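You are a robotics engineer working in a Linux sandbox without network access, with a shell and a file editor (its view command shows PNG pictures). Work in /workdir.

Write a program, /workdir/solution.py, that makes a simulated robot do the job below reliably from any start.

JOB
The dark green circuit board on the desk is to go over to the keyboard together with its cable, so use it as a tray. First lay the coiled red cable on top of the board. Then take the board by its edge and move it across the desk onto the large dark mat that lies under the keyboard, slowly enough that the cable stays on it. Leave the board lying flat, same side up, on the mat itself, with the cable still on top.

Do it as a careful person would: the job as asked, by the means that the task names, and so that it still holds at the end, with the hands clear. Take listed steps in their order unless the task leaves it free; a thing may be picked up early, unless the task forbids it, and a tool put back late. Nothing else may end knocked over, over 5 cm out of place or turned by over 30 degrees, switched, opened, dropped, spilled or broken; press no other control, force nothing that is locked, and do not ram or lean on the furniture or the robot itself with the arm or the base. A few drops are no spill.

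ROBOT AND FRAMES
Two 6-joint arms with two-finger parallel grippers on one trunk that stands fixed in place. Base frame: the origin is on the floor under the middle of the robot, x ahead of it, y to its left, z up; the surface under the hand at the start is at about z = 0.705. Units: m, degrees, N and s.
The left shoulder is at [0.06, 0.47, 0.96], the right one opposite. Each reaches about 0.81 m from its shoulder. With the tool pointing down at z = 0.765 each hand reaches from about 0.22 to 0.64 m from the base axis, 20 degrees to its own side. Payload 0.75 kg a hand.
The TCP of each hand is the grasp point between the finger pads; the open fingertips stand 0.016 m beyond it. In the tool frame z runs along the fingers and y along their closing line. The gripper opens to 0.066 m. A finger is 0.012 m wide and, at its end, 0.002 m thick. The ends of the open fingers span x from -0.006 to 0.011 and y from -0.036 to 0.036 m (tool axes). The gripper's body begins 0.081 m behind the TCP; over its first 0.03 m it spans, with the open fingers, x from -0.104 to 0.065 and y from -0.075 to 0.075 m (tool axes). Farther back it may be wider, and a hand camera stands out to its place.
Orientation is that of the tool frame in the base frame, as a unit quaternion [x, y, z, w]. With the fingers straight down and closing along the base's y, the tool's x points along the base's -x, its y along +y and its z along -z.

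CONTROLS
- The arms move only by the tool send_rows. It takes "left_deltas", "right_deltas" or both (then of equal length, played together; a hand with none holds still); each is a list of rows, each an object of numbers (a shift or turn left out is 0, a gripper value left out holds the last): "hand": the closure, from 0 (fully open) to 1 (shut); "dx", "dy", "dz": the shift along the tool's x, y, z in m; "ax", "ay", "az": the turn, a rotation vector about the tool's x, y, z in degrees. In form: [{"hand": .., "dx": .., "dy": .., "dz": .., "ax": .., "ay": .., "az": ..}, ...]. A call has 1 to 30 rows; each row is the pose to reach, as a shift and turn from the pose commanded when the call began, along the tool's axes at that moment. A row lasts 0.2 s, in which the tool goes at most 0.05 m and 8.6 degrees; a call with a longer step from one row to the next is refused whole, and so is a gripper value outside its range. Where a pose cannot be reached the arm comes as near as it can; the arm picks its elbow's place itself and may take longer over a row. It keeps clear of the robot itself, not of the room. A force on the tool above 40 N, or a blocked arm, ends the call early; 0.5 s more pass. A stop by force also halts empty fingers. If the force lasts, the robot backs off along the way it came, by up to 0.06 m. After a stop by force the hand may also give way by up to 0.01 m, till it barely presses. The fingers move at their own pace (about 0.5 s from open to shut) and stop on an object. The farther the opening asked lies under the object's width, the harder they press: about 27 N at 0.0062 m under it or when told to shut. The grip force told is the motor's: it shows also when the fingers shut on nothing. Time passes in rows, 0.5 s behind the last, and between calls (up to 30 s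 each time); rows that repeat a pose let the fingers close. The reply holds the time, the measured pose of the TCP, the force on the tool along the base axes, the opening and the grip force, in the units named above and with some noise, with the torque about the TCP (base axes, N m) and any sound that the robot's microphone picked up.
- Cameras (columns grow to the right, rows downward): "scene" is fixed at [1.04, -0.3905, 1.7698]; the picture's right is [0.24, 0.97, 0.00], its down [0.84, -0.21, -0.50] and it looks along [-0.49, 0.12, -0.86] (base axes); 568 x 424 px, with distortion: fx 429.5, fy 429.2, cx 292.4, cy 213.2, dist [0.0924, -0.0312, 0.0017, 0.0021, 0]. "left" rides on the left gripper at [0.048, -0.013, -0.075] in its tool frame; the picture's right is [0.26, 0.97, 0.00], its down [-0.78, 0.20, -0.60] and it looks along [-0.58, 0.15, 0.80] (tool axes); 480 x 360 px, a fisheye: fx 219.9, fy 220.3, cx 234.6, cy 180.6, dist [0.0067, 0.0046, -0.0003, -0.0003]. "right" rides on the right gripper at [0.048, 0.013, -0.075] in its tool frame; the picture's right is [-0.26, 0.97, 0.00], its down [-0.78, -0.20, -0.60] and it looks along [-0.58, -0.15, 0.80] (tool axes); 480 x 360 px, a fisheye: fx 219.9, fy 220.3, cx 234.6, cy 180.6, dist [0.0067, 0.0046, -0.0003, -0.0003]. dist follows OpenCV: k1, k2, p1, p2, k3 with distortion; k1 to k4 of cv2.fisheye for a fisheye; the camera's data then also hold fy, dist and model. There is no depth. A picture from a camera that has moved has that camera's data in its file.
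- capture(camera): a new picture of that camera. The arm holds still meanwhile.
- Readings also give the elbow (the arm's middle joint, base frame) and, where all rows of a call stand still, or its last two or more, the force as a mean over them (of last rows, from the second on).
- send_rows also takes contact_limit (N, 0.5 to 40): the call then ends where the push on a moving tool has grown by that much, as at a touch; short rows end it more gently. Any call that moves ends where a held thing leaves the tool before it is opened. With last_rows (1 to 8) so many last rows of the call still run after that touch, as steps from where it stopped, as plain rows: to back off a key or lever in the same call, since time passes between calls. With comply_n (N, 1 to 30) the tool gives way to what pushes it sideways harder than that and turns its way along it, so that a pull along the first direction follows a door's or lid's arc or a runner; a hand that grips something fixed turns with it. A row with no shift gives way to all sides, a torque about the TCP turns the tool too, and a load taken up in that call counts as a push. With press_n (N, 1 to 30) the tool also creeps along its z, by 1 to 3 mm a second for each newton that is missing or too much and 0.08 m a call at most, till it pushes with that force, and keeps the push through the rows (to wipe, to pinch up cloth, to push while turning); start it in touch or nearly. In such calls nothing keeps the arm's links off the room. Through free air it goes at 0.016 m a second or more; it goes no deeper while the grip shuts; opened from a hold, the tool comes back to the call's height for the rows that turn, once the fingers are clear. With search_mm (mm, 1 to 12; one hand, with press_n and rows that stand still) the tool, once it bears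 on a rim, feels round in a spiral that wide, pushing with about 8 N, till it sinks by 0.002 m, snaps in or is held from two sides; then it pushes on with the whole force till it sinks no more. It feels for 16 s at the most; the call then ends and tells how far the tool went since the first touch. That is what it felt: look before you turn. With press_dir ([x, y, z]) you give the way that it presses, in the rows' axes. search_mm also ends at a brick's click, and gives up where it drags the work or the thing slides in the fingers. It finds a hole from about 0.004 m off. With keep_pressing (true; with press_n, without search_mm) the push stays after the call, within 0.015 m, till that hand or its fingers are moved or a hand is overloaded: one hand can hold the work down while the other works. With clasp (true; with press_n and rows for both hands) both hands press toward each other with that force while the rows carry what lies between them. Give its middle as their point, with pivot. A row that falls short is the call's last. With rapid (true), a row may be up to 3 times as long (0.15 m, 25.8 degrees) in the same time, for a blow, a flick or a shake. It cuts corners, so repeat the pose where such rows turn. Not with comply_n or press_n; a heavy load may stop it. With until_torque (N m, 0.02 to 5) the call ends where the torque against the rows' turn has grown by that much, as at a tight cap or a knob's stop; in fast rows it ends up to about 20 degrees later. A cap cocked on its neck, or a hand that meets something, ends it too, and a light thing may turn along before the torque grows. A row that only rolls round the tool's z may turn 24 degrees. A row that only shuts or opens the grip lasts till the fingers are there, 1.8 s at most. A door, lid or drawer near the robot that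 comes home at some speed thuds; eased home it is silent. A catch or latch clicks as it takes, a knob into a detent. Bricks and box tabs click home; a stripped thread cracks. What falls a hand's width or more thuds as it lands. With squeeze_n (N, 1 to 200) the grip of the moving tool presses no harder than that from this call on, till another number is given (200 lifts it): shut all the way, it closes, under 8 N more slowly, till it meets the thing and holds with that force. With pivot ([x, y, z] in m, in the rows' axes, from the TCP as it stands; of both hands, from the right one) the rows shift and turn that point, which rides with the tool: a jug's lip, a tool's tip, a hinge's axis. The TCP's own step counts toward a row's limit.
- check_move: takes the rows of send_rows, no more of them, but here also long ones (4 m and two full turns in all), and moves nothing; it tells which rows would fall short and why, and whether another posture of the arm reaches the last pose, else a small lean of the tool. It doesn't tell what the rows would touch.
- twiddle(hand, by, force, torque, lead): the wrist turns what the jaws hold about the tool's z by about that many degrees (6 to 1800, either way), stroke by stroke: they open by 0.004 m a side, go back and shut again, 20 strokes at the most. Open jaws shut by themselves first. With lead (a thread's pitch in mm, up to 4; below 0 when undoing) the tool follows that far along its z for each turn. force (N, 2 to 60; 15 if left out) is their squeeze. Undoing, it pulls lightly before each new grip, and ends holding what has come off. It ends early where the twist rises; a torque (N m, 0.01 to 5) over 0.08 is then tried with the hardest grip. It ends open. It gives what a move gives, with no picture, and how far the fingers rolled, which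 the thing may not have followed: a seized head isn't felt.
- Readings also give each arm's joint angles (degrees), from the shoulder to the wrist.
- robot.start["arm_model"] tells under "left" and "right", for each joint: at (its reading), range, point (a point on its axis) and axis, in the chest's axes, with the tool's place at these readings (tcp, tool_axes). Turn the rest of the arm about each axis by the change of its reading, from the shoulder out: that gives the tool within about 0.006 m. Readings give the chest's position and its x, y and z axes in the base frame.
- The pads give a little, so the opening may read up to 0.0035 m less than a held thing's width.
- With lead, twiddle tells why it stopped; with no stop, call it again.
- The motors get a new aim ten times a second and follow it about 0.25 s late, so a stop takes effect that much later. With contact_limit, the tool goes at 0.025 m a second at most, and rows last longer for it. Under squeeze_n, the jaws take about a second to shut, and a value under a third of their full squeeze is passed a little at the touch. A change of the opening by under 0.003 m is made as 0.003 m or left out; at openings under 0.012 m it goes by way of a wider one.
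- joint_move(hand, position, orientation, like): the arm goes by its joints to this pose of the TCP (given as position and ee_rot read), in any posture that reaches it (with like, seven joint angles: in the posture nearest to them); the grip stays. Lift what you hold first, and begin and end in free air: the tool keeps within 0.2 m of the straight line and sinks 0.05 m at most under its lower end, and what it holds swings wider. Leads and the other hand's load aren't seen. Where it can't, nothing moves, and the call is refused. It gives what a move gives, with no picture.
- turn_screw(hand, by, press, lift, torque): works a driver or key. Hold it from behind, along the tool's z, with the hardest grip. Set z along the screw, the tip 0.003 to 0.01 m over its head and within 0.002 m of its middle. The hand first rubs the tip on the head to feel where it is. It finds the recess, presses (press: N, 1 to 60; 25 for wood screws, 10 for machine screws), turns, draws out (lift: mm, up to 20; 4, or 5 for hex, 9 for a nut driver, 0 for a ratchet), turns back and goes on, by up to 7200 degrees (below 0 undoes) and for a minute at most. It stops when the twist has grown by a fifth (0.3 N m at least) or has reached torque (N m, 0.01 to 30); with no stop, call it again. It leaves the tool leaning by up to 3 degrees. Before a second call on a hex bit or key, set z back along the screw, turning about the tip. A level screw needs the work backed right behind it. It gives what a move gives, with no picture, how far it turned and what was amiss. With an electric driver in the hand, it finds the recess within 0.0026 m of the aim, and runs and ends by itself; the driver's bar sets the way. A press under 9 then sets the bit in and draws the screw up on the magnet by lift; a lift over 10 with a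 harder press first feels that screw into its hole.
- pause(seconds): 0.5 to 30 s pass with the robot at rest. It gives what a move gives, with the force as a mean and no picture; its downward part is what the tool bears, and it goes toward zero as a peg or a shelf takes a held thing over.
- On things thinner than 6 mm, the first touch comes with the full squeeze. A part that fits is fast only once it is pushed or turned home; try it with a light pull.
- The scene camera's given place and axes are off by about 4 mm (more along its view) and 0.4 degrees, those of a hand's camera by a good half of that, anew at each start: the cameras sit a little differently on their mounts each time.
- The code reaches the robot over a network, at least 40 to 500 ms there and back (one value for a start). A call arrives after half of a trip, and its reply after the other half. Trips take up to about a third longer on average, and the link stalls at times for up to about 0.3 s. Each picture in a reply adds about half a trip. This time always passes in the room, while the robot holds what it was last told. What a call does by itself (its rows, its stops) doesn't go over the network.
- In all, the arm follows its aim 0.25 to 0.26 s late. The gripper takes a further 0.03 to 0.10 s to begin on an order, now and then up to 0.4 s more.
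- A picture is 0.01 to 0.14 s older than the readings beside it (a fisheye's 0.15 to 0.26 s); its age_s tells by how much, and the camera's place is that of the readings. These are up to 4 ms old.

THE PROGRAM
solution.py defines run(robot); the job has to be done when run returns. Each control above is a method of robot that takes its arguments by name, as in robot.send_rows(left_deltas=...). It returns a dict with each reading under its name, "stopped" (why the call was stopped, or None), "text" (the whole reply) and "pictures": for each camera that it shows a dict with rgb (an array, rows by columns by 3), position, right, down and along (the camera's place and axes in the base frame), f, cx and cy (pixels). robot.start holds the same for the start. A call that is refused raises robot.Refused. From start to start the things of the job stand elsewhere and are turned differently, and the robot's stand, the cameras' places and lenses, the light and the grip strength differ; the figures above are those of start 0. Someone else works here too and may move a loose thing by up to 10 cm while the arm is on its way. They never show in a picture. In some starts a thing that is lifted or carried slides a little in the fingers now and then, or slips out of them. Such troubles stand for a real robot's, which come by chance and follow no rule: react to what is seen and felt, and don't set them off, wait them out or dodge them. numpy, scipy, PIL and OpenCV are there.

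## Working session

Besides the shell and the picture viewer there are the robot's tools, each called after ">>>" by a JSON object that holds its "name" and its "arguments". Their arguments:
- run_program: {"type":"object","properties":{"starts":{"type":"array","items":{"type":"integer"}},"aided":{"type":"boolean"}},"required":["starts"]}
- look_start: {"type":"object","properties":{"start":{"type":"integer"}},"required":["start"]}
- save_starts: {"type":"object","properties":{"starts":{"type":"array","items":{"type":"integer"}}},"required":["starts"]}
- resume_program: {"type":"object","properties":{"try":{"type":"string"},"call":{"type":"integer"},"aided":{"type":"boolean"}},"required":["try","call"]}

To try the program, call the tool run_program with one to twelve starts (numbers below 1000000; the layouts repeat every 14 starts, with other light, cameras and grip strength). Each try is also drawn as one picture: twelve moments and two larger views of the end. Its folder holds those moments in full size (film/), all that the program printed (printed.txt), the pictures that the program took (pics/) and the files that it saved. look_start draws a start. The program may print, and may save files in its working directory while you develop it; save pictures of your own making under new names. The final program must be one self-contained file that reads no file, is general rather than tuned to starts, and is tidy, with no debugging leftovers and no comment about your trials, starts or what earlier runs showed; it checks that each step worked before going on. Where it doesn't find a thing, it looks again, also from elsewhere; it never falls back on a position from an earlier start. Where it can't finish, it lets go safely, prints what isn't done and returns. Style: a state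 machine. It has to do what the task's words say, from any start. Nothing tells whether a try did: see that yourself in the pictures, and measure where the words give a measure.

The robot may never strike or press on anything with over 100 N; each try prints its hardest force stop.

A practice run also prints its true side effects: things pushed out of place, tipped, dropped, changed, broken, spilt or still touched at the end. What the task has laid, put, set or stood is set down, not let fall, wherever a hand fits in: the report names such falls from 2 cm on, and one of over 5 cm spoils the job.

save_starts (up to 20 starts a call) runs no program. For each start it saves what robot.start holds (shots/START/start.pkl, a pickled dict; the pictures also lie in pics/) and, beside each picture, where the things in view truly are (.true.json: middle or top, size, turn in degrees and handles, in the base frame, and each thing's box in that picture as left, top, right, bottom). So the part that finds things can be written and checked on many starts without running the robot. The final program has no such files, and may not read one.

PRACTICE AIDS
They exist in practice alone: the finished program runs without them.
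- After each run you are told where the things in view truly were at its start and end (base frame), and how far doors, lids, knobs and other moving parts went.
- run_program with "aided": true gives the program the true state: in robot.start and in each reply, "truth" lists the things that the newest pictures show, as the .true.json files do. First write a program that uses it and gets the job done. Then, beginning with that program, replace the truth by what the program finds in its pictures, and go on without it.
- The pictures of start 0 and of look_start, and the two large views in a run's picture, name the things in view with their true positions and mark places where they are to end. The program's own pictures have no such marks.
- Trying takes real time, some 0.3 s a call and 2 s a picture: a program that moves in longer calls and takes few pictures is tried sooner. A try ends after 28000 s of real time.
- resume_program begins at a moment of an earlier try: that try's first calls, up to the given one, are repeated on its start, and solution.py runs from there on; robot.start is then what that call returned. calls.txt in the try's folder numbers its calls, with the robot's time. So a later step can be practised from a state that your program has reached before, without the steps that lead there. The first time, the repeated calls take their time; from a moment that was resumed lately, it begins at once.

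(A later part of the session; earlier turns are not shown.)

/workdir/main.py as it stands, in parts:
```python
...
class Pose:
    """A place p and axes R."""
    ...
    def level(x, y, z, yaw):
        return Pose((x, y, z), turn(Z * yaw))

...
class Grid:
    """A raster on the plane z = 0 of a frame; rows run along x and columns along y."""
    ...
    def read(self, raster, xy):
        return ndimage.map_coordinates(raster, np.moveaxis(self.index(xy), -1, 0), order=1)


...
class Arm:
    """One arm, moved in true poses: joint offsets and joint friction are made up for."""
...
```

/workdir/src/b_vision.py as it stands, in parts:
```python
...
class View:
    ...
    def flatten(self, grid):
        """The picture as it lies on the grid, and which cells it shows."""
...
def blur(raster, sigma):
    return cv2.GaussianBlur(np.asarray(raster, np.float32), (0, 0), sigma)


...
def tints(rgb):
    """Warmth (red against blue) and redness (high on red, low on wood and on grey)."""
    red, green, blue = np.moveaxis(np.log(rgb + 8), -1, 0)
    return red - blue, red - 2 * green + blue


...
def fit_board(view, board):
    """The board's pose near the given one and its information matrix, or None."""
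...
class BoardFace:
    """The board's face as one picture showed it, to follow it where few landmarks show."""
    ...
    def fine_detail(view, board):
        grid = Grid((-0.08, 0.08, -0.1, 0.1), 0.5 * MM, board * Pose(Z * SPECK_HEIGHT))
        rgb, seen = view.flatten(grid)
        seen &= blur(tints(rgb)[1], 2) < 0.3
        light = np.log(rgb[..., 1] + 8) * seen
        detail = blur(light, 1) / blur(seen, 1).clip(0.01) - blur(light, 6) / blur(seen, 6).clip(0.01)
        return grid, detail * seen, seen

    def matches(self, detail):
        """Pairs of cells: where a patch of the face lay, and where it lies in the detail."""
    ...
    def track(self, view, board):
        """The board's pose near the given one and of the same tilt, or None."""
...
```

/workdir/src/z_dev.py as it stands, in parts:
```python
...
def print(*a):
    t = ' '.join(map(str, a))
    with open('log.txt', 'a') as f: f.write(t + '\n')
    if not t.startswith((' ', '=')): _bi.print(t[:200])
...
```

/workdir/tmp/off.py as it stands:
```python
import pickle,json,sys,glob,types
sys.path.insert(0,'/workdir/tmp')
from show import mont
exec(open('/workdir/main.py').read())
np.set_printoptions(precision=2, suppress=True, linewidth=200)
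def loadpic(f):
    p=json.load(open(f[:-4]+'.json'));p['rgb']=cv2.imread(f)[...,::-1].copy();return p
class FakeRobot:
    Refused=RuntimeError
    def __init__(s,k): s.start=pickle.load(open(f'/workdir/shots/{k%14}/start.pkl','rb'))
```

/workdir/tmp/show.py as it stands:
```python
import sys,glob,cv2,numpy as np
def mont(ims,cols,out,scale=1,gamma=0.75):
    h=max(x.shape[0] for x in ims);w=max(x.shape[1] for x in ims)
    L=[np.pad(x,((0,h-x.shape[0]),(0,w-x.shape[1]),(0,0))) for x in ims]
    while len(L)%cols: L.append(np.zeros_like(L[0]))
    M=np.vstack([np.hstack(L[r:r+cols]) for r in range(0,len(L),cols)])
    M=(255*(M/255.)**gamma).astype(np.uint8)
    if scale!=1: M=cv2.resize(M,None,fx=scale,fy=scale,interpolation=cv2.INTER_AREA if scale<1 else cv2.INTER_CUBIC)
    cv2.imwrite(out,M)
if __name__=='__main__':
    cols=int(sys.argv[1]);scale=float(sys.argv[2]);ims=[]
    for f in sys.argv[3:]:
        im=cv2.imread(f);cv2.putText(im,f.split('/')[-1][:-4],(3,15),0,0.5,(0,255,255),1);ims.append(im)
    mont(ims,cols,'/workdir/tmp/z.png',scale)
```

```bash
cd /workdir; cut -c1-215 runs/006_start3/log.txt | sed -n '/== take_cable/,$p' | sed 's/desk [0-9.]* \[[^]]*\] \[[^]]*\]//' | head -110
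```

```text
== take_cable call 15 t 35
   17 cable (358.2 173.0 705.7 yaw 11.3 tilt 0.0) rel (-202.8 66.8 -0.1 yaw -66.0 tilt 0.0)
  cable way left grip (15.7 24.1 18.0 yaw -25.0 tilt 0.0) seat (0.0 10.0 5.0 yaw -90.0 tilt 0.0) reach 0.412 0.430
   18 l to (368.9 199.7 783.7 yaw -13.7 tilt 0.0) miss [ 1.9 -1.3  1.3] rot [-0.5 -0.4  0.2] F [ 2 -2  6] gap 66.1
   19 cable (356.9 172.0 705.7 yaw 12.8 tilt 0.0) rel (-204.0 67.9 -0.1 yaw -64.5 tilt 0.0)
   20 l to (367.6 198.7 753.7 yaw -13.7 tilt 0.0) miss [0.7 0.2 1.4] rot [-0.1 -0.5  0.1] F [ 5 -3  5] gap 66.1
   21 cable (356.5 172.0 705.7 yaw 12.6 tilt 0.0) rel (-204.1 68.3 -0.1 yaw -64.6 tilt 0.0)
   22 gap 28.0 -> 28.1 force 0.0 hand (366.8 199.6 753.1 yaw -13.7 tilt 0.2)
   23 l to (367.2 198.8 723.7 yaw -13.7 tilt 0.0) miss [-0.8 -1.8  0.6] rot [-0.1 -0.  -0.1] F [-11   9   7] gap 28.1
   24 cable (355.9 172.7 705.7 yaw 20.3 tilt 0.0) rel (-203.5 69.1 -0.1 yaw -57.0 tilt 0.0)
   25 gap 0.0 -> 10.6 force 26.1 hand (367.6 197.1 724.5 yaw -13.9 tilt 0.3)
   26 l to (367.6 197.1 754.5 yaw -13.9 tilt 0.3) miss [-0.6  0.7 -0.9] rot [0.4 0.2 0.2] F [ 12  -9 -11] gap 10.6
== lay_cable call 26 t 52
   27 l to (477.4 377.1 754.3 yaw -37.8 tilt 0.2) miss [-2.1 -4.2  0.3] rot [-0.5  0.3  0. ] F [-13   2   4] gap 9.9
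   28 board [7, np.float64(0.4)] False True (468.0 356.1 705.7 yaw 77.3 tilt 0.0)   T:c 485,335,744 y-4 t1 s 478,342,714 y77 t0
lay_cable: the board is not under the cable
== recover call 28 t 56
   29 l to (475.4 373.0 726.0 yaw -37.8 tilt 0.7) miss [1.  0.4 2.4] rot [-0.3 -0.1  0.1] F [-14   2   7] gap 9.9
   30 gap 28.0 -> 27.7 force 0.0 hand (478.1 373.4 727.6 yaw -37.7 tilt 1.0)
   31 l to (478.1 373.4 757.6 yaw -37.7 tilt 1.0) miss [-0.2  0.  -1.9] rot [-0.1  0.4  0.2] F [ 14  -3 -10] gap 27.7
== inspect call 31 t 63
   34 board [19, np.float64(0.4)] True True (468.4 356.6 705.7 yaw 77.3 tilt 0.0)   T:c 486,336,717 y-5 t3 s 478,342,714 y77 t0
   34 cable (457.4 352.0 709.7 yaw -2.9 tilt 0.0) rel (-6.9 9.7 4.0 yaw -80.2 tilt 0.0)
== take_board call 34 t 69
  map True [270.  70.]
  way left grip (-2.2 82.2 21.0 yaw 180.0 tilt 10.0) to (420.0 -20.0 707.7 yaw 90.0 tilt 0.0) rows 42 lift 0.013000000000000001 reach 0.343 0.536 margins 24 30 room 68
   42 l to (387.8 372.5 786.7 yaw -102.7 tilt 10.0) miss [ 0.8 -0.5  3.2] rot [-0.4 -0.4  0.5] F [1 0 5] gap 65.7
   43 board [19, np.float64(0.4)] True True (468.9 355.8 706.1 yaw 77.9 tilt 0.0)   T:c 486,336,717 y-5 t3 s 478,342,714 y77 t0
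   44 l to (388.1 370.9 749.1 yaw -102.1 tilt 10.0) miss [ 1.5 -2.1  0.6] rot [-0.4 -0.2 -0.1] F [-11   3   6] gap 14.4
   45 watch [41, np.float64(1.0)] (469.0 355.0 706.1 yaw 77.8 tilt 0.0)
   46 l to (388.1 370.2 727.1 yaw -102.2 tilt 10.0) miss [ 1.3 -0.1  0.6] rot [-0.1 -0.2 -0.4] F [-10   3   7] gap 14.4
   47 watch [34, np.float64(0.7)] (469.2 354.9 706.1 yaw 77.9 tilt 0.0)
   48 gap 0.0 -> 0.8 force 24.5 hand (390.4 370.2 727.8 yaw -102.1 tilt 10.0)
   49 inhand [35, np.float64(0.4)] tip [-0.5 81.8  5.2] board (470.7 354.6 706.1 yaw 77.8 tilt 0.0)  T:c 490,334,717 y-4 t4 s 480,342,714 y77 t0
== move_board call 49 t 95
   50 l to (388.2 372.9 740.3 yaw -102.6 tilt 10.0) miss [-0.  -1.3  1.4] rot [-0.3  0.2  0.4] F [ 13  -2 -13] gap 0.8
   51 inhand [29, np.float64(1.4)] tip [ 0.6 82.7  7.4] board (469.2 355.2 717.6 yaw 78.2 tilt 0.4)  T:c 488,335,728 y-4 t3 s 478,343,726 y77 t1
   52 l to (373.9 269.6 743.2 yaw -101.4 tilt 10.0) miss [-0.   0.2 -1.3] rot [0.1 0.  0.1] F [-13   6   4] gap 0.8
move_board: the board is slipping from the fingers
== recover call 53 t 101
   54 l to (374.0 269.7 736.1 yaw -101.3 tilt 9.9) miss [-0.4  0.  -0.2] rot [ 0.1  0.2 -0.2] F [-10   4   6] gap 0.8
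   55 gap 14.0 -> 13.7 force 0.0 hand (375.1 270.2 735.8 yaw -101.4 tilt 9.5)
   56 l to (375.1 270.2 765.8 yaw -101.4 tilt 9.5) miss [1.7 0.5 0.4] rot [ 0.2 -0.   0.1] F [ 9 -5 -9] gap 13.7
== inspect call 56 t 106
   59 board [21, np.float64(0.4)] True True (454.3 255.8 706.0 yaw 78.6 tilt 0.0)   T:c 471,236,717 y-4 t4 s 461,243,714 y78 t0
   59 cable (446.2 249.8 710.0 yaw -2.3 tilt 0.0) rel (-7.5 6.8 4.0 yaw -80.9 tilt 0.0)
== take_board call 59 t 114
  map True [276.  70.]
  way left grip (-2.2 82.2 21.0 yaw 180.0 tilt 10.0) to (406.0 -30.0 708.0 yaw 90.0 tilt 0.0) rows 33 lift 0.013000000000000001 reach 0.362 0.538 margins 30 22 room 68
   67 l to (373.3 269.8 787.0 yaw -101.4 tilt 10.0) miss [2.3 1.1 5. ] rot [-0.4 -0.5  0.3] F [ 3 -3  6] gap 65.7
   68 board [21, np.float64(0.4)] True True (454.2 255.6 705.7 yaw 78.8 tilt 0.0)   T:c 471,236,717 y-4 t4 s 461,243,714 y78 t0
   69 l to (373.2 269.5 748.7 yaw -101.2 tilt 10.0) miss [ 1.4 -0.1  0.6] rot [ 0.2 -0.1  0.3] F [-9  5  6] gap 14.1
   70 watch [34, np.float64(0.8)] (454.5 255.2 705.7 yaw 78.8 tilt 0.0)
   71 l to (373.4 269.0 726.7 yaw -101.2 tilt 10.0) miss [-0.2 -0.5  0.8] rot [-0.4 -0.  -0. ] F [-8  3  7] gap 14.1
   72 watch [35, np.float64(0.9)] (454.5 255.0 705.7 yaw 78.9 tilt 0.0)
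   73 gap 0.0 -> 0.4 force 26.4 hand (374.6 268.9 727.4 yaw -101.4 tilt 10.2)
   74 inhand [35, np.float64(0.4)] tip [-1.4 82.5  4.7] board (456.0 255.1 706.2 yaw 78.6 tilt 0.0)  T:c 473,235,717 y-4 t4 s 462,243,714 y77 t0
== move_board call 74 t 140
   75 l to (372.8 269.6 740.2 yaw -101.4 tilt 10.2) miss [ 0.6 -0.1 -1.8] rot [0.1 0.2 0.6] F [ 13  -5 -11] gap 0.4
move_board: the board is slipping from the fingers
== recover call 76 t 143
   77 l to (373.5 269.5 738.4 yaw -100.8 tilt 10.1) miss [-0.5  0.2  0.1] rot [ 0.1  0.1 -0.1] F [ 11  -4 -11] gap 0.4
   78 gap 14.0 -> 14.4 force 0.1 hand (372.3 268.4 738.8 yaw -100.8 tilt 10.6)
   79 l to (372.3 268.4 768.8 yaw -100.8 tilt 10.6) miss [ 0.3 -0.5  0.6] rot [ 0.1 -0.1 -0.1] F [10 -4 -8] gap 14.4
== inspect call 79 t 148
   82 board [21, np.float64(0.3)] True True (453.9 257.6 705.8 yaw 79.2 tilt 0.0)   T:c 471,237,717 y-3 t4 s 461,245,714 y78 t0
   82 cable (445.6 251.2 709.8 yaw -2.7 tilt 0.0) rel (-7.8 6.9 4.0 yaw -82.0 tilt 0.0)
== take_board call 82 t 156
  map True [274.  70.]
  way left grip (-2.2 82.2 21.0 yaw 180.0 tilt 10.0) to (414.0 -20.0 707.8 yaw 90.0 tilt 0.0) rows 32 lift 0.013000000000000001 reach 0.361 0.533 margins 22 30 room 68
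   90 l to (372.7 270.8 786.8 yaw -100.8 tilt 10.0) miss [2.4 0.5 4.9] rot [-0.3 -0.6  0.3] F [ 4 -1  6] gap 65.4
   91 board [21, np.float64(0.4)] True True (454.1 257.5 706.0 yaw 79.3 tilt 0.0)   T:c 471,237,717 y-3 t4 s 461,245,714 y78 t0
   92 l to (373.0 270.5 749.0 yaw -100.7 tilt 10.0) miss [-1.4  0.4 -0.2] rot [-0.2  0.1  0.2] F [-10   6   6] gap 14.4
   93 watch [40, np.float64(1.0)] (454.6 257.0 706.0 yaw 79.4 tilt 0.0)
   94 l to (373.4 270.0 726.9 yaw -100.6 tilt 10.0) miss [-0.   0.9 -0.2] rot [ 0.2 -0.1 -0.1] F [-10   6   8] gap 14.4
   95 watch [30, np.float64(0.6)] (454.6 256.5 706.0 yaw 79.4 tilt 0.0)
   96 gap 0.0 -> 0.4 force 26.6 hand (374.1 270.0 726.7 yaw -100.7 tilt 9.9)
   97 inhand [35, np.float64(0.3)] tip [-0.  82.8  4.3] board (455.8 256.1 706.0 yaw 79.5 tilt 0.0)  T:c 471,237,717 y-3 t4 s 461,244,714 y78 t0
== move_board call 97 t 182
   98 l to (372.3 271.9 739.6 yaw -101.0 tilt 9.9) miss [ 0.   0.2 -2.1] rot [0.2 0.1 0.7] F [ 11  -7 -13] gap 0.8
   99 inhand [30, np.float64(1.3)] tip [ 0.7 83.4  6.5] board (454.6 258.1 714.2 yaw 80.0 tilt 0.2)  T:c 469,239,725 y-3 t3 s 460,246,723 y78 t1
  100 l to (356.7 167.7 742.5 yaw -97.9 tilt 9.9) miss [-0.2  1.2 -1.5] rot [0.4 0.1 0. ] F [-11  11   4] gap 0.8
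  101 inhand [30, np.float64(1.3)] tip [ 0.7 83.4  7.2] board (439.2 158.5 717.2 yaw 82.4 tilt 0.4)  T:c 452,140,728 y-1 t3 s 442,148,726 y81 t1
  102 l to (343.2 68.7 743.8 yaw -91.6 tilt 9.9) miss [-0.4  2.6 -2.4] rot [ 0.3  0.3 -0.2] F [-11  15   3] gap 0.8
  103 inhand [27, np.float64(1.4)] tip [ 0.8 83.8 11. ] board (426.5 70.0 713.6 yaw 88.7 tilt 0.4)  T:c 437,53,724 y5 t4 s 426,59,722 y87 t2
  104 l to (330.2 -20.4 748.2 yaw -90.5 tilt 9.9) miss [-0.3  1.  -3.2] rot [ 0.3  0.1 -0. ] F [-12  20   3] gap 0.8
  105 inhand [22, np.float64(1.7)] tip [ 1.2 83.4 10.6] board (413.3 -19.1 717.7 yaw 90.2 tilt 0.3)  T:c 422,-36,728 y7 t4 s 411,-30,725 y88 t2
  106 l to (330.6 -20.0 733.9 yaw -90.7 tilt 9.9) miss [-1.   0.8 -0.4] rot [ 0.4 -0.1 -0.5] F [-10  18   6] gap 0.4
  107 inhand [32, np.float64(0.5)] tip [-0.1 82.5  7.1] board (412.2 -19.3 710.1 yaw 89.0 tilt 0.4)  T:c 422,-36,719 y6 t4 s 411,-30,717 y88 t1
  108 gap 14.0 -> 13.7 force 0.0 hand (330.4 -20.3 733.6 yaw -91.3 tilt 9.8)
  109 l to (330.4 -20.3 763.6 yaw -91.3 tilt 9.8) miss [-1.7  1.9 -7.3] rot [ 0.6  0.2 -0.2] F [ 12 -19  -9] gap 13.7
== inspect call 109 t 201
  112 board [21, np.float64(0.4)] True True (412.4 -19.3 707.9 yaw 88.9 tilt 0.2)   T:c 422,-36,719 y6 t4 s 411,-30,716 y88 t0
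  112 cable (405.0 -27.7 711.9 yaw 8.1 tilt 0.0) rel (-8.5 7.2 4.0 yaw -80.8 tilt 0.2)
== finish call 112 t 209
Done: the board lies on the mat with the cable on top.
end board (412.4 -19.3 707.9 yaw 88.9 tilt 0.2) margins 20 30
  leads [[-0.1 -1.1 -0.3  0.3 -0.3 -0.2]
 [ 0.2  0.2  0.4  0.4  0.  -0.2]] [[-0.1 -0.9 -0.3 -0.1 -0.2  0. ]
 [ 0.1  0.5  0.2 -0.3  0.4  0.2]]
```

```bash
cd /workdir; cat > tmp/lg.sh <<'E'
# usage: lg.sh run from-pattern lines
sed -n "/$2/,\$p" runs/$1/log.txt | sed 's/desk [0-9.]* \[[^]]*\] \[[^]]*\]//; s/np.float64//; s/ rot \[[^]]*\]//' | cut -c1-190 | head -$3
E
sh tmp/lg.sh 006_start5 '== take_cable' 30; echo; sh tmp/lg.sh 006_start11 '== take_cable' 36; grep -h "way\|map\|inhand" runs/006_start6/log.txt runs/006_start11/log.txt | sed 's/np.float64//' | cut -c1-200; ls runs/006_start6/film; python3 tmp/show.py 3 1 runs/006_start3/map1.png runs/006_start6/map1.png runs/006_start11/map1.png runs/006_start5/map1.png  runs/006_start6/map3.png runs/006_start11/map3.png
```

```text
== take_cable call 16 t 37
   18 cable (443.0 10.9 703.9 yaw 95.2 tilt 0.0) rel (139.7 -184.8 0.0 yaw 174.4 tilt 0.0)
   20 cable (442.8 10.8 703.9 yaw 95.6 tilt 0.0) rel (139.7 -185.0 0.0 yaw 174.8 tilt 0.0)
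  cable way left grip (12.7 25.5 20.5 yaw 155.0 tilt 20.0) seat (0.0 10.0 5.0 yaw -90.0 tilt 0.0) reach 0.542 0.561
   22 l to (416.1 20.9 784.4 yaw -109.4 tilt 20.0) miss [ 2.2 -0.4  2.7] F [ 2 -2  5] gap 65.9
   23 cable (443.0 10.7 703.9 yaw 95.2 tilt 0.0) rel (139.8 -184.8 0.0 yaw 174.4 tilt 0.0)
   24 l to (416.4 20.8 754.4 yaw -109.4 tilt 20.0) miss [1.1 0.3 1.2] F [-14  14   5] gap 65.9
   25 cable (442.8 10.7 703.9 yaw 94.9 tilt 0.0) rel (139.7 -185.0 0.0 yaw 174.1 tilt 0.0)
   26 gap 28.0 -> 28.0 force 0.1 hand (418.2 19.8 755.9 yaw -109.5 tilt 20.3)
   27 l to (416.1 20.9 724.4 yaw -109.4 tilt 20.0) miss [ 0.9 -0.3  0.7] F [-13  13   7] gap 28.0
   28 cable (443.0 9.2 703.9 yaw 95.0 tilt 0.0) rel (141.3 -185.1 0.0 yaw 174.2 tilt 0.0)
   29 gap 0.0 -> 11.6 force 26.7 hand (417.5 18.6 724.9 yaw -109.3 tilt 20.2)
   30 l to (417.5 18.6 754.9 yaw -109.3 tilt 20.2) miss [-0.7  1.5 -3.1] F [ 17 -16 -11] gap 11.6
== lay_cable call 30 t 61
   31 l to (600.7 158.0 755.0 yaw -13.9 tilt 20.2) miss [-2.4 -0.4 -1.9] F [-22  14   5] gap 11.6
   32 board [17, (0.5)] True True (598.1 182.0 704.8 yaw -79.3 tilt 0.0)   T:c 584,173,740 y-171 t1 s 595,172,714 y-80 t0
   33 l to (600.4 157.3 731.0 yaw -14.0 tilt 20.2) miss [ 0.1 -1.6  0.8] F [-19  11   8] gap 11.6
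   34 gap 28.0 -> 27.6 force 0.1 hand (601.4 156.8 732.1 yaw -14.0 tilt 20.4)
   35 l to (601.4 156.8 762.1 yaw -14.0 tilt 20.4) miss [-3.4  0.1 -5.2] F [ 18 -12 -10] gap 27.6
== inspect call 35 t 73
   38 board [20, (0.2)] True True (598.0 182.2 704.9 yaw -79.3 tilt 0.0)   T:c 587,173,717 y-171 t0 s 595,172,714 y-80 t0
   38 cable (609.6 185.5 708.9 yaw -170.3 tilt 0.0) rel (-1.2 12.0 4.0 yaw -91.0 tilt 0.0)
== take_board call 38 t 78
  map True [314. -84.]
  way left grip (-44.5 78.8 23.4 yaw 3.6 tilt 28.0) to (464.0 182.2 704.9 yaw -79.3 tilt 0.0) rows 15 lift 0.0 reach 0.560 0.436 margins -343 374 room 11
take_board: row 11 steps farther than a row can; nothing moved
== recover call 45 t 94
== inspect call 45 t 94
   47 board [18, (0.3)] True True (598.1 182.1 704.8 yaw -79.3 tilt 0.0)   T:c 587,173,717 y-171 t0 s 595,172,714 y-80 t0
   47 cable (609.5 185.6 708.8 yaw -170.4 tilt 0.0) rel (-1.3 11.9 4.0 yaw -91.1 tilt 0.0)

== take_cable call 15 t 40
   17 cable (510.6 129.0 704.4 yaw -10.6 tilt 0.0) rel (5.8 -177.7 -0.0 yaw -20.3 tilt 0.0)
   19 cable (510.4 129.1 704.4 yaw -13.3 tilt 0.0) rel (5.6 -177.6 -0.0 yaw -23.0 tilt 0.0)
  cable way left grip (-13.1 25.6 18.0 yaw 35.0 tilt 0.0) seat (0.0 10.0 5.0 yaw -90.0 tilt 0.0) reach 0.544 0.459
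   20 l to (503.6 157.0 782.4 yaw 21.7 tilt 0.0) miss [ 0.9 -0.5  0.8] F [ 2 -1  5] gap 66.0
   21 cable (510.0 129.4 704.4 yaw 5.0 tilt 0.0) rel (5.2 -177.1 -0.0 yaw -4.8 tilt 0.0)
   22 l to (503.1 157.4 752.4 yaw 21.7 tilt 0.0) miss [1.4 0.8 0.5] F [ 4 -2  5] gap 66.0
   23 cable (460.6 143.0 704.4 yaw -18.7 tilt 0.0) rel (-41.1 -155.3 -0.0 yaw -28.5 tilt 0.0)
take_cable: the cable is no longer where it was
== recover call 23 t 54
== inspect call 23 t 54
   26 board [32, (0.3)] True True (474.6 303.4 704.5 yaw 9.8 tilt 0.0)   T:c 475,146,712 y-18 t0 s 468,312,714 y11 t0
   26 cable None None
== take_cable call 26 t 60
   28 cable (461.6 142.7 704.5 yaw -18.6 tilt 0.0) rel (-40.1 -156.1 0.0 yaw -28.4 tilt 0.0)
   30 cable (461.2 142.8 704.5 yaw -18.6 tilt 0.0) rel (-40.4 -156.0 0.0 yaw -28.4 tilt 0.0)
  cable way left grip (1.5 28.7 18.0 yaw 5.0 tilt 0.0) seat (0.0 10.0 5.0 yaw -90.0 tilt 0.0) reach 0.511 0.468
   31 l to (471.8 169.6 782.5 yaw -13.6 tilt 0.0) miss [ 3.  -0.6  3.6] F [ 3 -2  5] gap 66.0
   32 cable (460.7 143.3 704.5 yaw -12.1 tilt 0.0) rel (-40.9 -155.4 0.0 yaw -21.8 tilt 0.0)
   33 l to (471.3 170.1 752.5 yaw -13.6 tilt 0.0) miss [-0.2 -0.5  0.7] F [ 3 -3  4] gap 66.0
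   34 cable (460.7 143.7 704.5 yaw -9.2 tilt 0.0) rel (-40.8 -155.0 0.0 yaw -19.0 tilt 0.0)
   35 gap 28.0 -> 28.1 force 0.0 hand (470.6 169.5 752.2 yaw -13.5 tilt 0.3)
   36 l to (471.3 170.4 722.5 yaw -13.6 tilt 0.0) miss [-1.2  0.1  0.3] F [-12  10   6] gap 28.1
   37 cable (460.9 143.8 704.5 yaw 0.0 tilt 0.0) rel (-40.6 -154.9 0.0 yaw -9.8 tilt 0.0)
   38 gap 0.0 -> 9.4 force 32.4 hand (472.0 169.1 723.0 yaw -14.1 tilt 0.2)
   39 l to (472.0 169.1 753.0 yaw -14.1 tilt 0.2) miss [-1.3  0.9 -3.2] F [12 -8 -9] gap 9.4
== lay_cable call 39 t 83
   40 l to (501.0 317.6 752.8 yaw -75.3 tilt 0.3) miss [-1.5 -1.5 -0.9] F [13 -6 -7] gap 9.4
   41 board [7, (0.6)] False True (474.6 303.4 704.5 yaw 9.8 tilt 0.0)   T:c 468,301,740 y-76 t0 s 468,312,714 y11 t0
lay_cable: the board is not under the cable
== recover call 41 t 87
   42 l to (499.4 316.1 724.8 yaw -75.3 tilt 0.1) miss [1.  0.8 4.5] F [-12   4  11] gap 9.4
   43 gap 28.0 -> 28.3 force 0.1 hand (501.1 316.6 726.7 yaw -75.4 tilt 0.3)
   44 l to (501.1 316.6 756.7 yaw -75.4 tilt 0.3) miss [ 0.9 -0.9 -0.3] F [12 -5 -9] gap 28.3
== inspect call 44 t 96
   47 board [22, (0.2)] True True (474.6 303.5 704.6 yaw 9.8 tilt 0.0)   T:c 468,302,717 y-75 t4 s 468,313,714 y11 t0
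  map True [306. -46.]
  cable way left grip (-27.8 6.6 19.5 yaw 80.0 tilt 10.0) seat (0.0 10.0 5.0 yaw -90.0 tilt 0.0) reach 0.500 0.563
  map True [306. -46.]
  way left grip (2.2 82.2 21.0 yaw -0.0 tilt 10.0) to (411.0 25.0 707.0 yaw 90.0 tilt 0.0) rows 42 lift 0.013000000000000001 reach 0.542 0.549 margins -135 183 room 31
   50 inhand [30, (0.3)] tip [ 0.  81.9  3.7] board (611.7 215.3 706.4 yaw 4.9 tilt 0.0)  T:c 613,204,716 y-76 t2 s 610,218,714 y5 t0
   52 inhand [28, (0.7)] tip [-0.1 81.9  4.3] board (610.6 213.4 714.1 yaw 4.4 tilt 0.5)  T:c 612,202,723 y-77 t1 s 610,216,721 y5 t1
   54 inhand [30, (0.8)] tip [-0.5 81.8  4.6] board (554.6 157.3 721.9 yaw 20.0 tilt 0.7)  T:c 559,146,731 y-61 t2 s 553,159,729 y20 t1
   56 inhand [27, (0.5)] tip [-0.6 82.   4.3] board (511.8 123.9 718.9 yaw 50.1 tilt 0.2)  T:c 522,117,728 y-31 t1 s 511,125,726 y51 t1
   58 inhand [26, (0.7)] tip [-0.5 82.3  4.6] board (473.4 86.9 717.9 yaw 81.1 tilt 0.3)  T:c 487,87,727 y0 t1 s 473,88,726 y82 t1
   60 inhand [29, (1.1)] tip [-0.7 82.4  4.8] board (411.3 26.0 721.5 yaw 89.9 tilt 0.4)  T:c 424,28,731 y9 t1 s 411,26,730 y90 t1
   62 inhand [29, (0.9)] tip [-0.7 82.4  4.7] board (412.9 23.3 707.1 yaw 90.3 tilt 0.3)  T:c 426,25,717 y9 t1 s 412,23,716 y91 t1
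  map True [306. -46.]
  way right grip (2.2 82.2 21.0 yaw -0.0 tilt 10.0) to (586.0 -166.0 708.4 yaw 60.0 tilt 0.0) rows 33 lift 0.013000000000000001 reach 0.535 0.542 margins 29 31 room 69
   89 inhand [47, (0.5)] tip [ 1.5 82.7  6.7] board (418.1 25.4 706.4 yaw 90.3 tilt 0.0)  T:c 431,24,716 y8 t2 s 415,24,714 y90 t0
   91 inhand [45, (1.0)] tip [ 1.4 83.3  8.2] board (411.2 19.9 708.2 yaw 91.0 tilt 0.9)  T:c 424,19,718 y9 t0 s 408,19,716 y91 t1
   93 inhand [40, (0.8)] tip [ 1.2 83.2  7.7] board (412.1 21.0 718.0 yaw 89.6 tilt 0.5)  T:c 425,19,727 y8 t1 s 409,19,726 y90 t1
   95 inhand [44, (1.0)] tip [ 1.2 83.5  8. ] board (473.6 -41.4 721.4 yaw 82.0 tilt 0.5)  T:c 486,-45,731 y0 t1 s 470,-43,730 y82 t1
   97 inhand [41, (1.1)] tip [ 1.2 82.9  8.1] board (528.1 -101.4 719.7 yaw 64.9 tilt 0.1)  T:c 540,-110,728 y-17 t1 s 525,-103,727 y65 t1
   99 inhand [40, (1.4)] tip [ 1.1 83.3 10.7] board (584.8 -164.9 718.9 yaw 59.3 tilt 0.5)  T:c 596,-174,728 y-22 t1 s 582,-166,727 y60 t2
  101 inhand [44, (0.7)] tip [ 1.6 82.6  9.1] board (586.1 -163.6 709.3 yaw 60.3 tilt 0.3)  T:c 597,-173,718 y-22 t2 s 584,-165,717 y60 t1
  map True [406.  -8.]
  cable way left grip (-13.1 25.6 18.0 yaw 35.0 tilt 0.0) seat (0.0 10.0 5.0 yaw -90.0 tilt 0.0) reach 0.544 0.459
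  cable way left grip (1.5 28.7 18.0 yaw 5.0 tilt 0.0) seat (0.0 10.0 5.0 yaw -90.0 tilt 0.0) reach 0.511 0.468
  map True [408.  -8.]
  way left grip (7.2 82.2 19.2 yaw -0.0 tilt 20.0) to (513.0 0.0 705.6 yaw 90.0 tilt 0.0) rows 45 lift 0.013000000000000001 reach 0.483 0.543 margins -70 120 room 37
   62 inhand [31, (0.3)] tip [-0.8 81.6  5. ] board (476.2 302.6 705.7 yaw 9.6 tilt 0.0)  T:c 469,300,717 y-75 t4 s 469,312,714 y11 t0
   64 inhand [32, (0.5)] tip [-0.5 81.3  6.1] board (471.8 304.1 712.5 yaw 9.6 tilt 0.4)  T:c 465,301,724 y-75 t3 s 464,313,721 y11 t1
   66 inhand [30, (0.4)] tip [-0.7 81.3  9.9] board (485.4 220.3 712.1 yaw 21.0 tilt 0.2)  T:c 482,218,724 y-64 t3 s 479,230,721 y22 t1
   68 inhand [30, (0.5)] tip [-1.  81.  10.2] board (492.7 157.9 716.5 yaw 51.2 tilt 0.4)  T:c 496,159,729 y-33 t3 s 488,168,727 y52 t1
   70 inhand [30, (0.6)] tip [-1.4 81.5 10.4] board (502.6 95.5 717.0 yaw 81.6 tilt 0.6)  T:c 511,102,730 y-3 t4 s 499,105,727 y83 t1
   72 inhand [30, (0.7)] tip [-1.5 81.8 10.1] board (513.4 2.4 715.5 yaw 89.7 tilt 0.5)  T:c 523,11,729 y5 t4 s 511,13,727 y91 t1
   74 inhand [33, (1.0)] tip [-1.3 81.7  9.5] board (513.6 0.1 705.3 yaw 90.0 tilt 0.4)  T:c 523,9,719 y6 t4 s 512,11,717 y91 t1
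  map True [408.  -8.]
  way right grip (0.3 82.2 22.0 yaw -0.0 tilt 20.0) to (568.0 -98.0 707.8 yaw 90.0 tilt 0.0) rows 14 lift 0.013000000000000001 reach 0.551 0.525 margins 30 23 room 55
  102 inhand [39, (0.7)] tip [ 1.7 83.   6. ] board (524.0 8.1 706.4 yaw 91.0 tilt 0.0)  T:c 536,11,717 y4 t2 s 513,11,716 y91 t1
  104 inhand [36, (1.1)] tip [ 0.8 83.8  7.1] board (513.0 -2.7 708.1 yaw 90.1 tilt 1.5)  T:c 524,0,719 y4 t2 s 501,0,718 y91 t3
  106 inhand [36, (1.3)] tip [ 0.8 83.6  7.4] board (510.9 -3.1 711.8 yaw 90.0 tilt 2.1)  T:c 523,0,723 y4 t3 s 500,0,722 y91 t3
  108 inhand [35, (1.2)] tip [ 0.7 83.9  7.7] board (512.7 -1.4 716.6 yaw 89.9 tilt 1.2)  T:c 524,1,727 y4 t2 s 501,1,726 y91 t2
  110 inhand [36, (1.3)] tip [ 0.7 83.9  7.8] board (542.0 -50.8 720.6 yaw 90.0 tilt 0.1)  T:c 553,-49,732 y4 t1 s 530,-49,730 y91 t1
  112 inhand [36, (1.5)] tip [ 0.7 83.9  7.5] board (568.2 -96.6 721.9 yaw 90.0 tilt 0.2)  T:c 580,-94,733 y4 t1 s 557,-94,732 y91 t1
  114 inhand [38, (0.9)] tip [ 1.  83.9  7.1] board (568.3 -96.4 707.6 yaw 90.3 tilt 0.4)  T:c 580,-94,718 y4 t1 s 557,-94,717 y91 t1
00_0s.png
01_22s.png
02_33s.png
03_52s.png
04_66s.png
05_85s.png
06_98s.png
07_119s.png
08_137s.png
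09_166s.png
10_187s.png
11_219s.png
```

View /workdir/tmp/z.png

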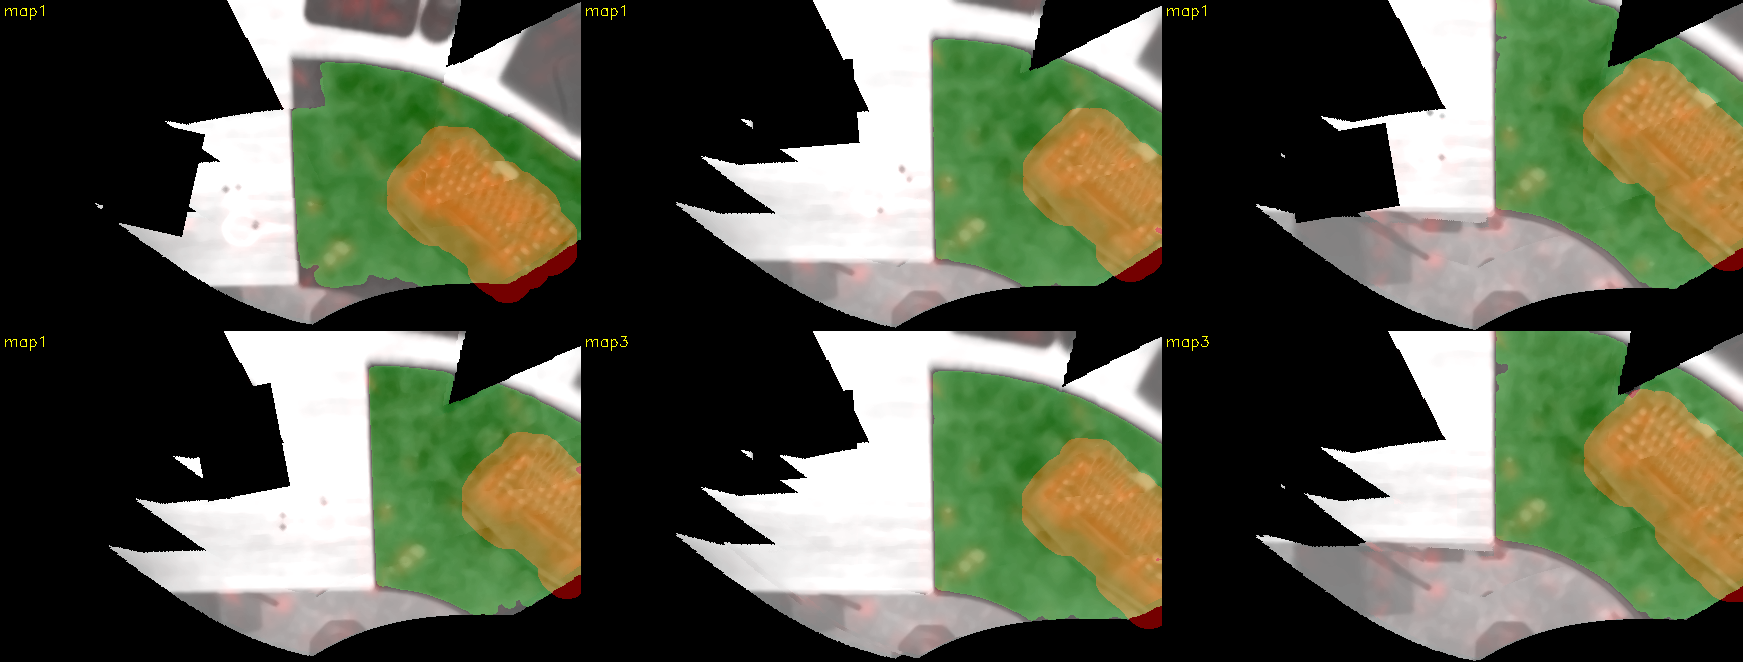

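```bash
cd /workdir; cat >> tmp/off.py <<'E'
import os,re
fm=lambda p:p and '(%.1f %.1f %.1f yaw %.1f tilt %.1f)' % (*(p.p * 1000), np.degrees(p.yaw), np.degrees(p.tilt))
class Run:
    """pictures of a run by call number, with the arm errors from the log"""
    def __init__(s,name):
        s.name=name;s.k=int(name.split('start')[1]);s.log=open(f'/workdir/runs/{name}/log.txt').read().split('\n')
        calls=[int(l.split()[0]) for l in open(f'/workdir/runs/{name}/calls.txt') if 'capture' in l]
        files=[f for f in sorted(glob.glob(f'/workdir/runs/{name}/pics/*.png')) if not os.path.basename(f).startswith('000')]
        s.pics=dict(zip(calls,files));s.arms={}
    def state(s,call):
        best=None
        for l in s.log:
            m=re.match(r'\s+(\d+) board .*\((\S+) (\S+) (\S+) yaw (\S+) tilt \S+\) desk (\S+) \[([^]]*)\] \[([^]]*)\]',l)
            if m and int(m[1])<=call: best=m
        m=best
        return Pose.level(*[float(m[i])/1000 for i in (2,3,4)],np.radians(float(m[5]))),float(m[6])/1000,np.r_[np.radians(np.array(m[7].split(),float)),np.array(m[8].split(),float)/1000,0,0,0]
    def view(s,call,gap=0.066,at=None):
        f=s.pics[call];n='left' if 'left' in f else 'right'
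        if n not in s.arms: s.arms[n]=Arm(FakeRobot(s.k),n)
        a=s.arms[n];a.errors=s.state(at or call)[2];a.gap=gap
        return a.view(loadpic(f))[0]
E
python3 - <<'E'
exec(open('/workdir/tmp/off.py').read())
ims=[]
for name,c in (('006_start3',28),('006_start11',41),('006_start5',32)):
    R=Run(name);print(list(R.pics))
    vb=R.view(c,0.01)
    for ref in [k for k in R.pics if k<c][:14]:
        va=R.view(ref,at=c);b=R.state(c)[0];f=fit_board(va,b)
        if f:
            F=BoardFace(va,b);g,det,seen=F.fine_detail(vb,b)
            print(ref,len(F.corners),len(list(F.matches(det))),fm(b),fm(F.track(vb,b)))
    ims.append(vb.rgb.astype(np.uint8)[...,::-1])
for name in ('006_start3','006_start11','006_start5','006_start6'):
    R=Run(name);cs=[k for k in R.pics if 9<k<17][:3];W=[];Lm=[]
    g=Grid((0.16,0.75,-0.4,0.2),0.002,Pose(Z*0.706))
    for c in cs:
        rgb,seen=R.view(c).flatten(g);W.append(np.where(seen,tints(blur(rgb,2))[0],np.nan));Lm.append(np.where(seen,np.log(blur(rgb,2).mean(2)+8),np.nan))
    W=np.fmin.reduce(W);Lm=np.fmin.reduce(Lm)
    a=cv2.applyColorMap(np.nan_to_num(128+W*200).clip(0,255).astype(np.uint8),cv2.COLORMAP_JET)[::-1,::-1]
    b=cv2.applyColorMap(np.nan_to_num((Lm-3)*100).clip(0,255).astype(np.uint8),cv2.COLORMAP_JET)[::-1,::-1]
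    ims.append(np.hstack([a,b]))
mont(ims,3,'tmp/z.png',gamma=1,scale=0.9)
E
```

```text
[3, 5, 7, 9, 11, 13, 15, 17, 19, 21, 24, 28, 34, 36, 38, 40, 43, 45, 47, 49, 51, 53, 59, 61, 63, 65, 68, 70, 72, 74, 76, 82, 84, 86, 88, 91, 93, 95, 97, 99, 101, 103, 105, 107, 112]
3 70 32 (468.0 356.1 705.7 yaw 77.3 tilt 0.0) (467.5 358.2 708.8 yaw 79.6 tilt 0.0)
5 70 33 (468.0 356.1 705.7 yaw 77.3 tilt 0.0) (468.3 356.2 706.4 yaw 77.6 tilt 0.0)
7 70 31 (468.0 356.1 705.7 yaw 77.3 tilt 0.0) (464.9 354.1 702.7 yaw 77.1 tilt 0.0)
9 70 23 (468.0 356.1 705.7 yaw 77.3 tilt 0.0) (465.2 357.2 710.7 yaw 77.3 tilt 0.0)
[3, 5, 7, 9, 11, 13, 15, 17, 19, 21, 23, 26, 28, 30, 32, 34, 37, 41, 47, 49, 51, 53, 55, 58, 60, 62, 64, 66, 68, 70, 72, 74, 80, 82, 84, 86, 89, 92, 94, 96, 98, 100, 102, 104, 106, 108, 110, 112, 114, 119]
3 70 31 (474.6 303.4 704.5 yaw 9.8 tilt 0.0) (473.7 303.7 707.7 yaw 9.9 tilt 0.0)
5 70 29 (474.6 303.4 704.5 yaw 9.8 tilt 0.0) (474.7 303.6 707.9 yaw 10.0 tilt 0.0)
7 70 31 (474.6 303.4 704.5 yaw 9.8 tilt 0.0) (472.9 303.2 702.8 yaw 9.6 tilt 0.0)
9 70 26 (474.6 303.4 704.5 yaw 9.8 tilt 0.0) None
13 43 2 (474.6 303.4 704.5 yaw 9.8 tilt 0.0) None
17 70 28 (474.6 303.4 704.5 yaw 9.8 tilt 0.0) (472.0 299.3 708.6 yaw 9.4 tilt 0.0)
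19 70 27 (474.6 303.4 704.5 yaw 9.8 tilt 0.0) (471.7 299.0 706.9 yaw 9.0 tilt 0.0)
21 50 12 (474.6 303.4 704.5 yaw 9.8 tilt 0.0) None
23 40 6 (474.6 303.4 704.5 yaw 9.8 tilt 0.0) None
26 70 32 (474.6 303.4 704.5 yaw 9.8 tilt 0.0) (473.5 303.6 703.9 yaw 9.7 tilt 0.0)
28 70 27 (474.6 303.4 704.5 yaw 9.8 tilt 0.0) (471.0 298.4 708.3 yaw 8.9 tilt 0.0)
30 70 35 (474.6 303.4 704.5 yaw 9.8 tilt 0.0) (469.1 299.1 703.2 yaw 7.3 tilt 0.0)
[3, 5, 8, 10, 12, 14, 16, 18, 20, 23, 25, 28, 32, 38, 40, 42, 44, 47, 49, 51, 53, 56, 58, 60, 62, 65, 67, 69, 71, 74, 76, 78, 80]
3 70 15 (598.1 182.0 704.8 yaw -79.3 tilt 0.0) (598.3 182.1 705.2 yaw -79.3 tilt 0.0)
5 70 17 (598.1 182.0 704.8 yaw -79.3 tilt 0.0) (598.0 181.4 705.3 yaw -79.2 tilt 0.0)
8 70 12 (598.1 182.0 704.8 yaw -79.3 tilt 0.0) (597.7 183.0 705.3 yaw -79.3 tilt 0.0)
10 70 20 (598.1 182.0 704.8 yaw -79.3 tilt 0.0) (598.3 181.6 705.6 yaw -79.2 tilt 0.0)
16 70 19 (598.1 182.0 704.8 yaw -79.3 tilt 0.0) (597.7 181.8 705.3 yaw -79.0 tilt 0.0)
```

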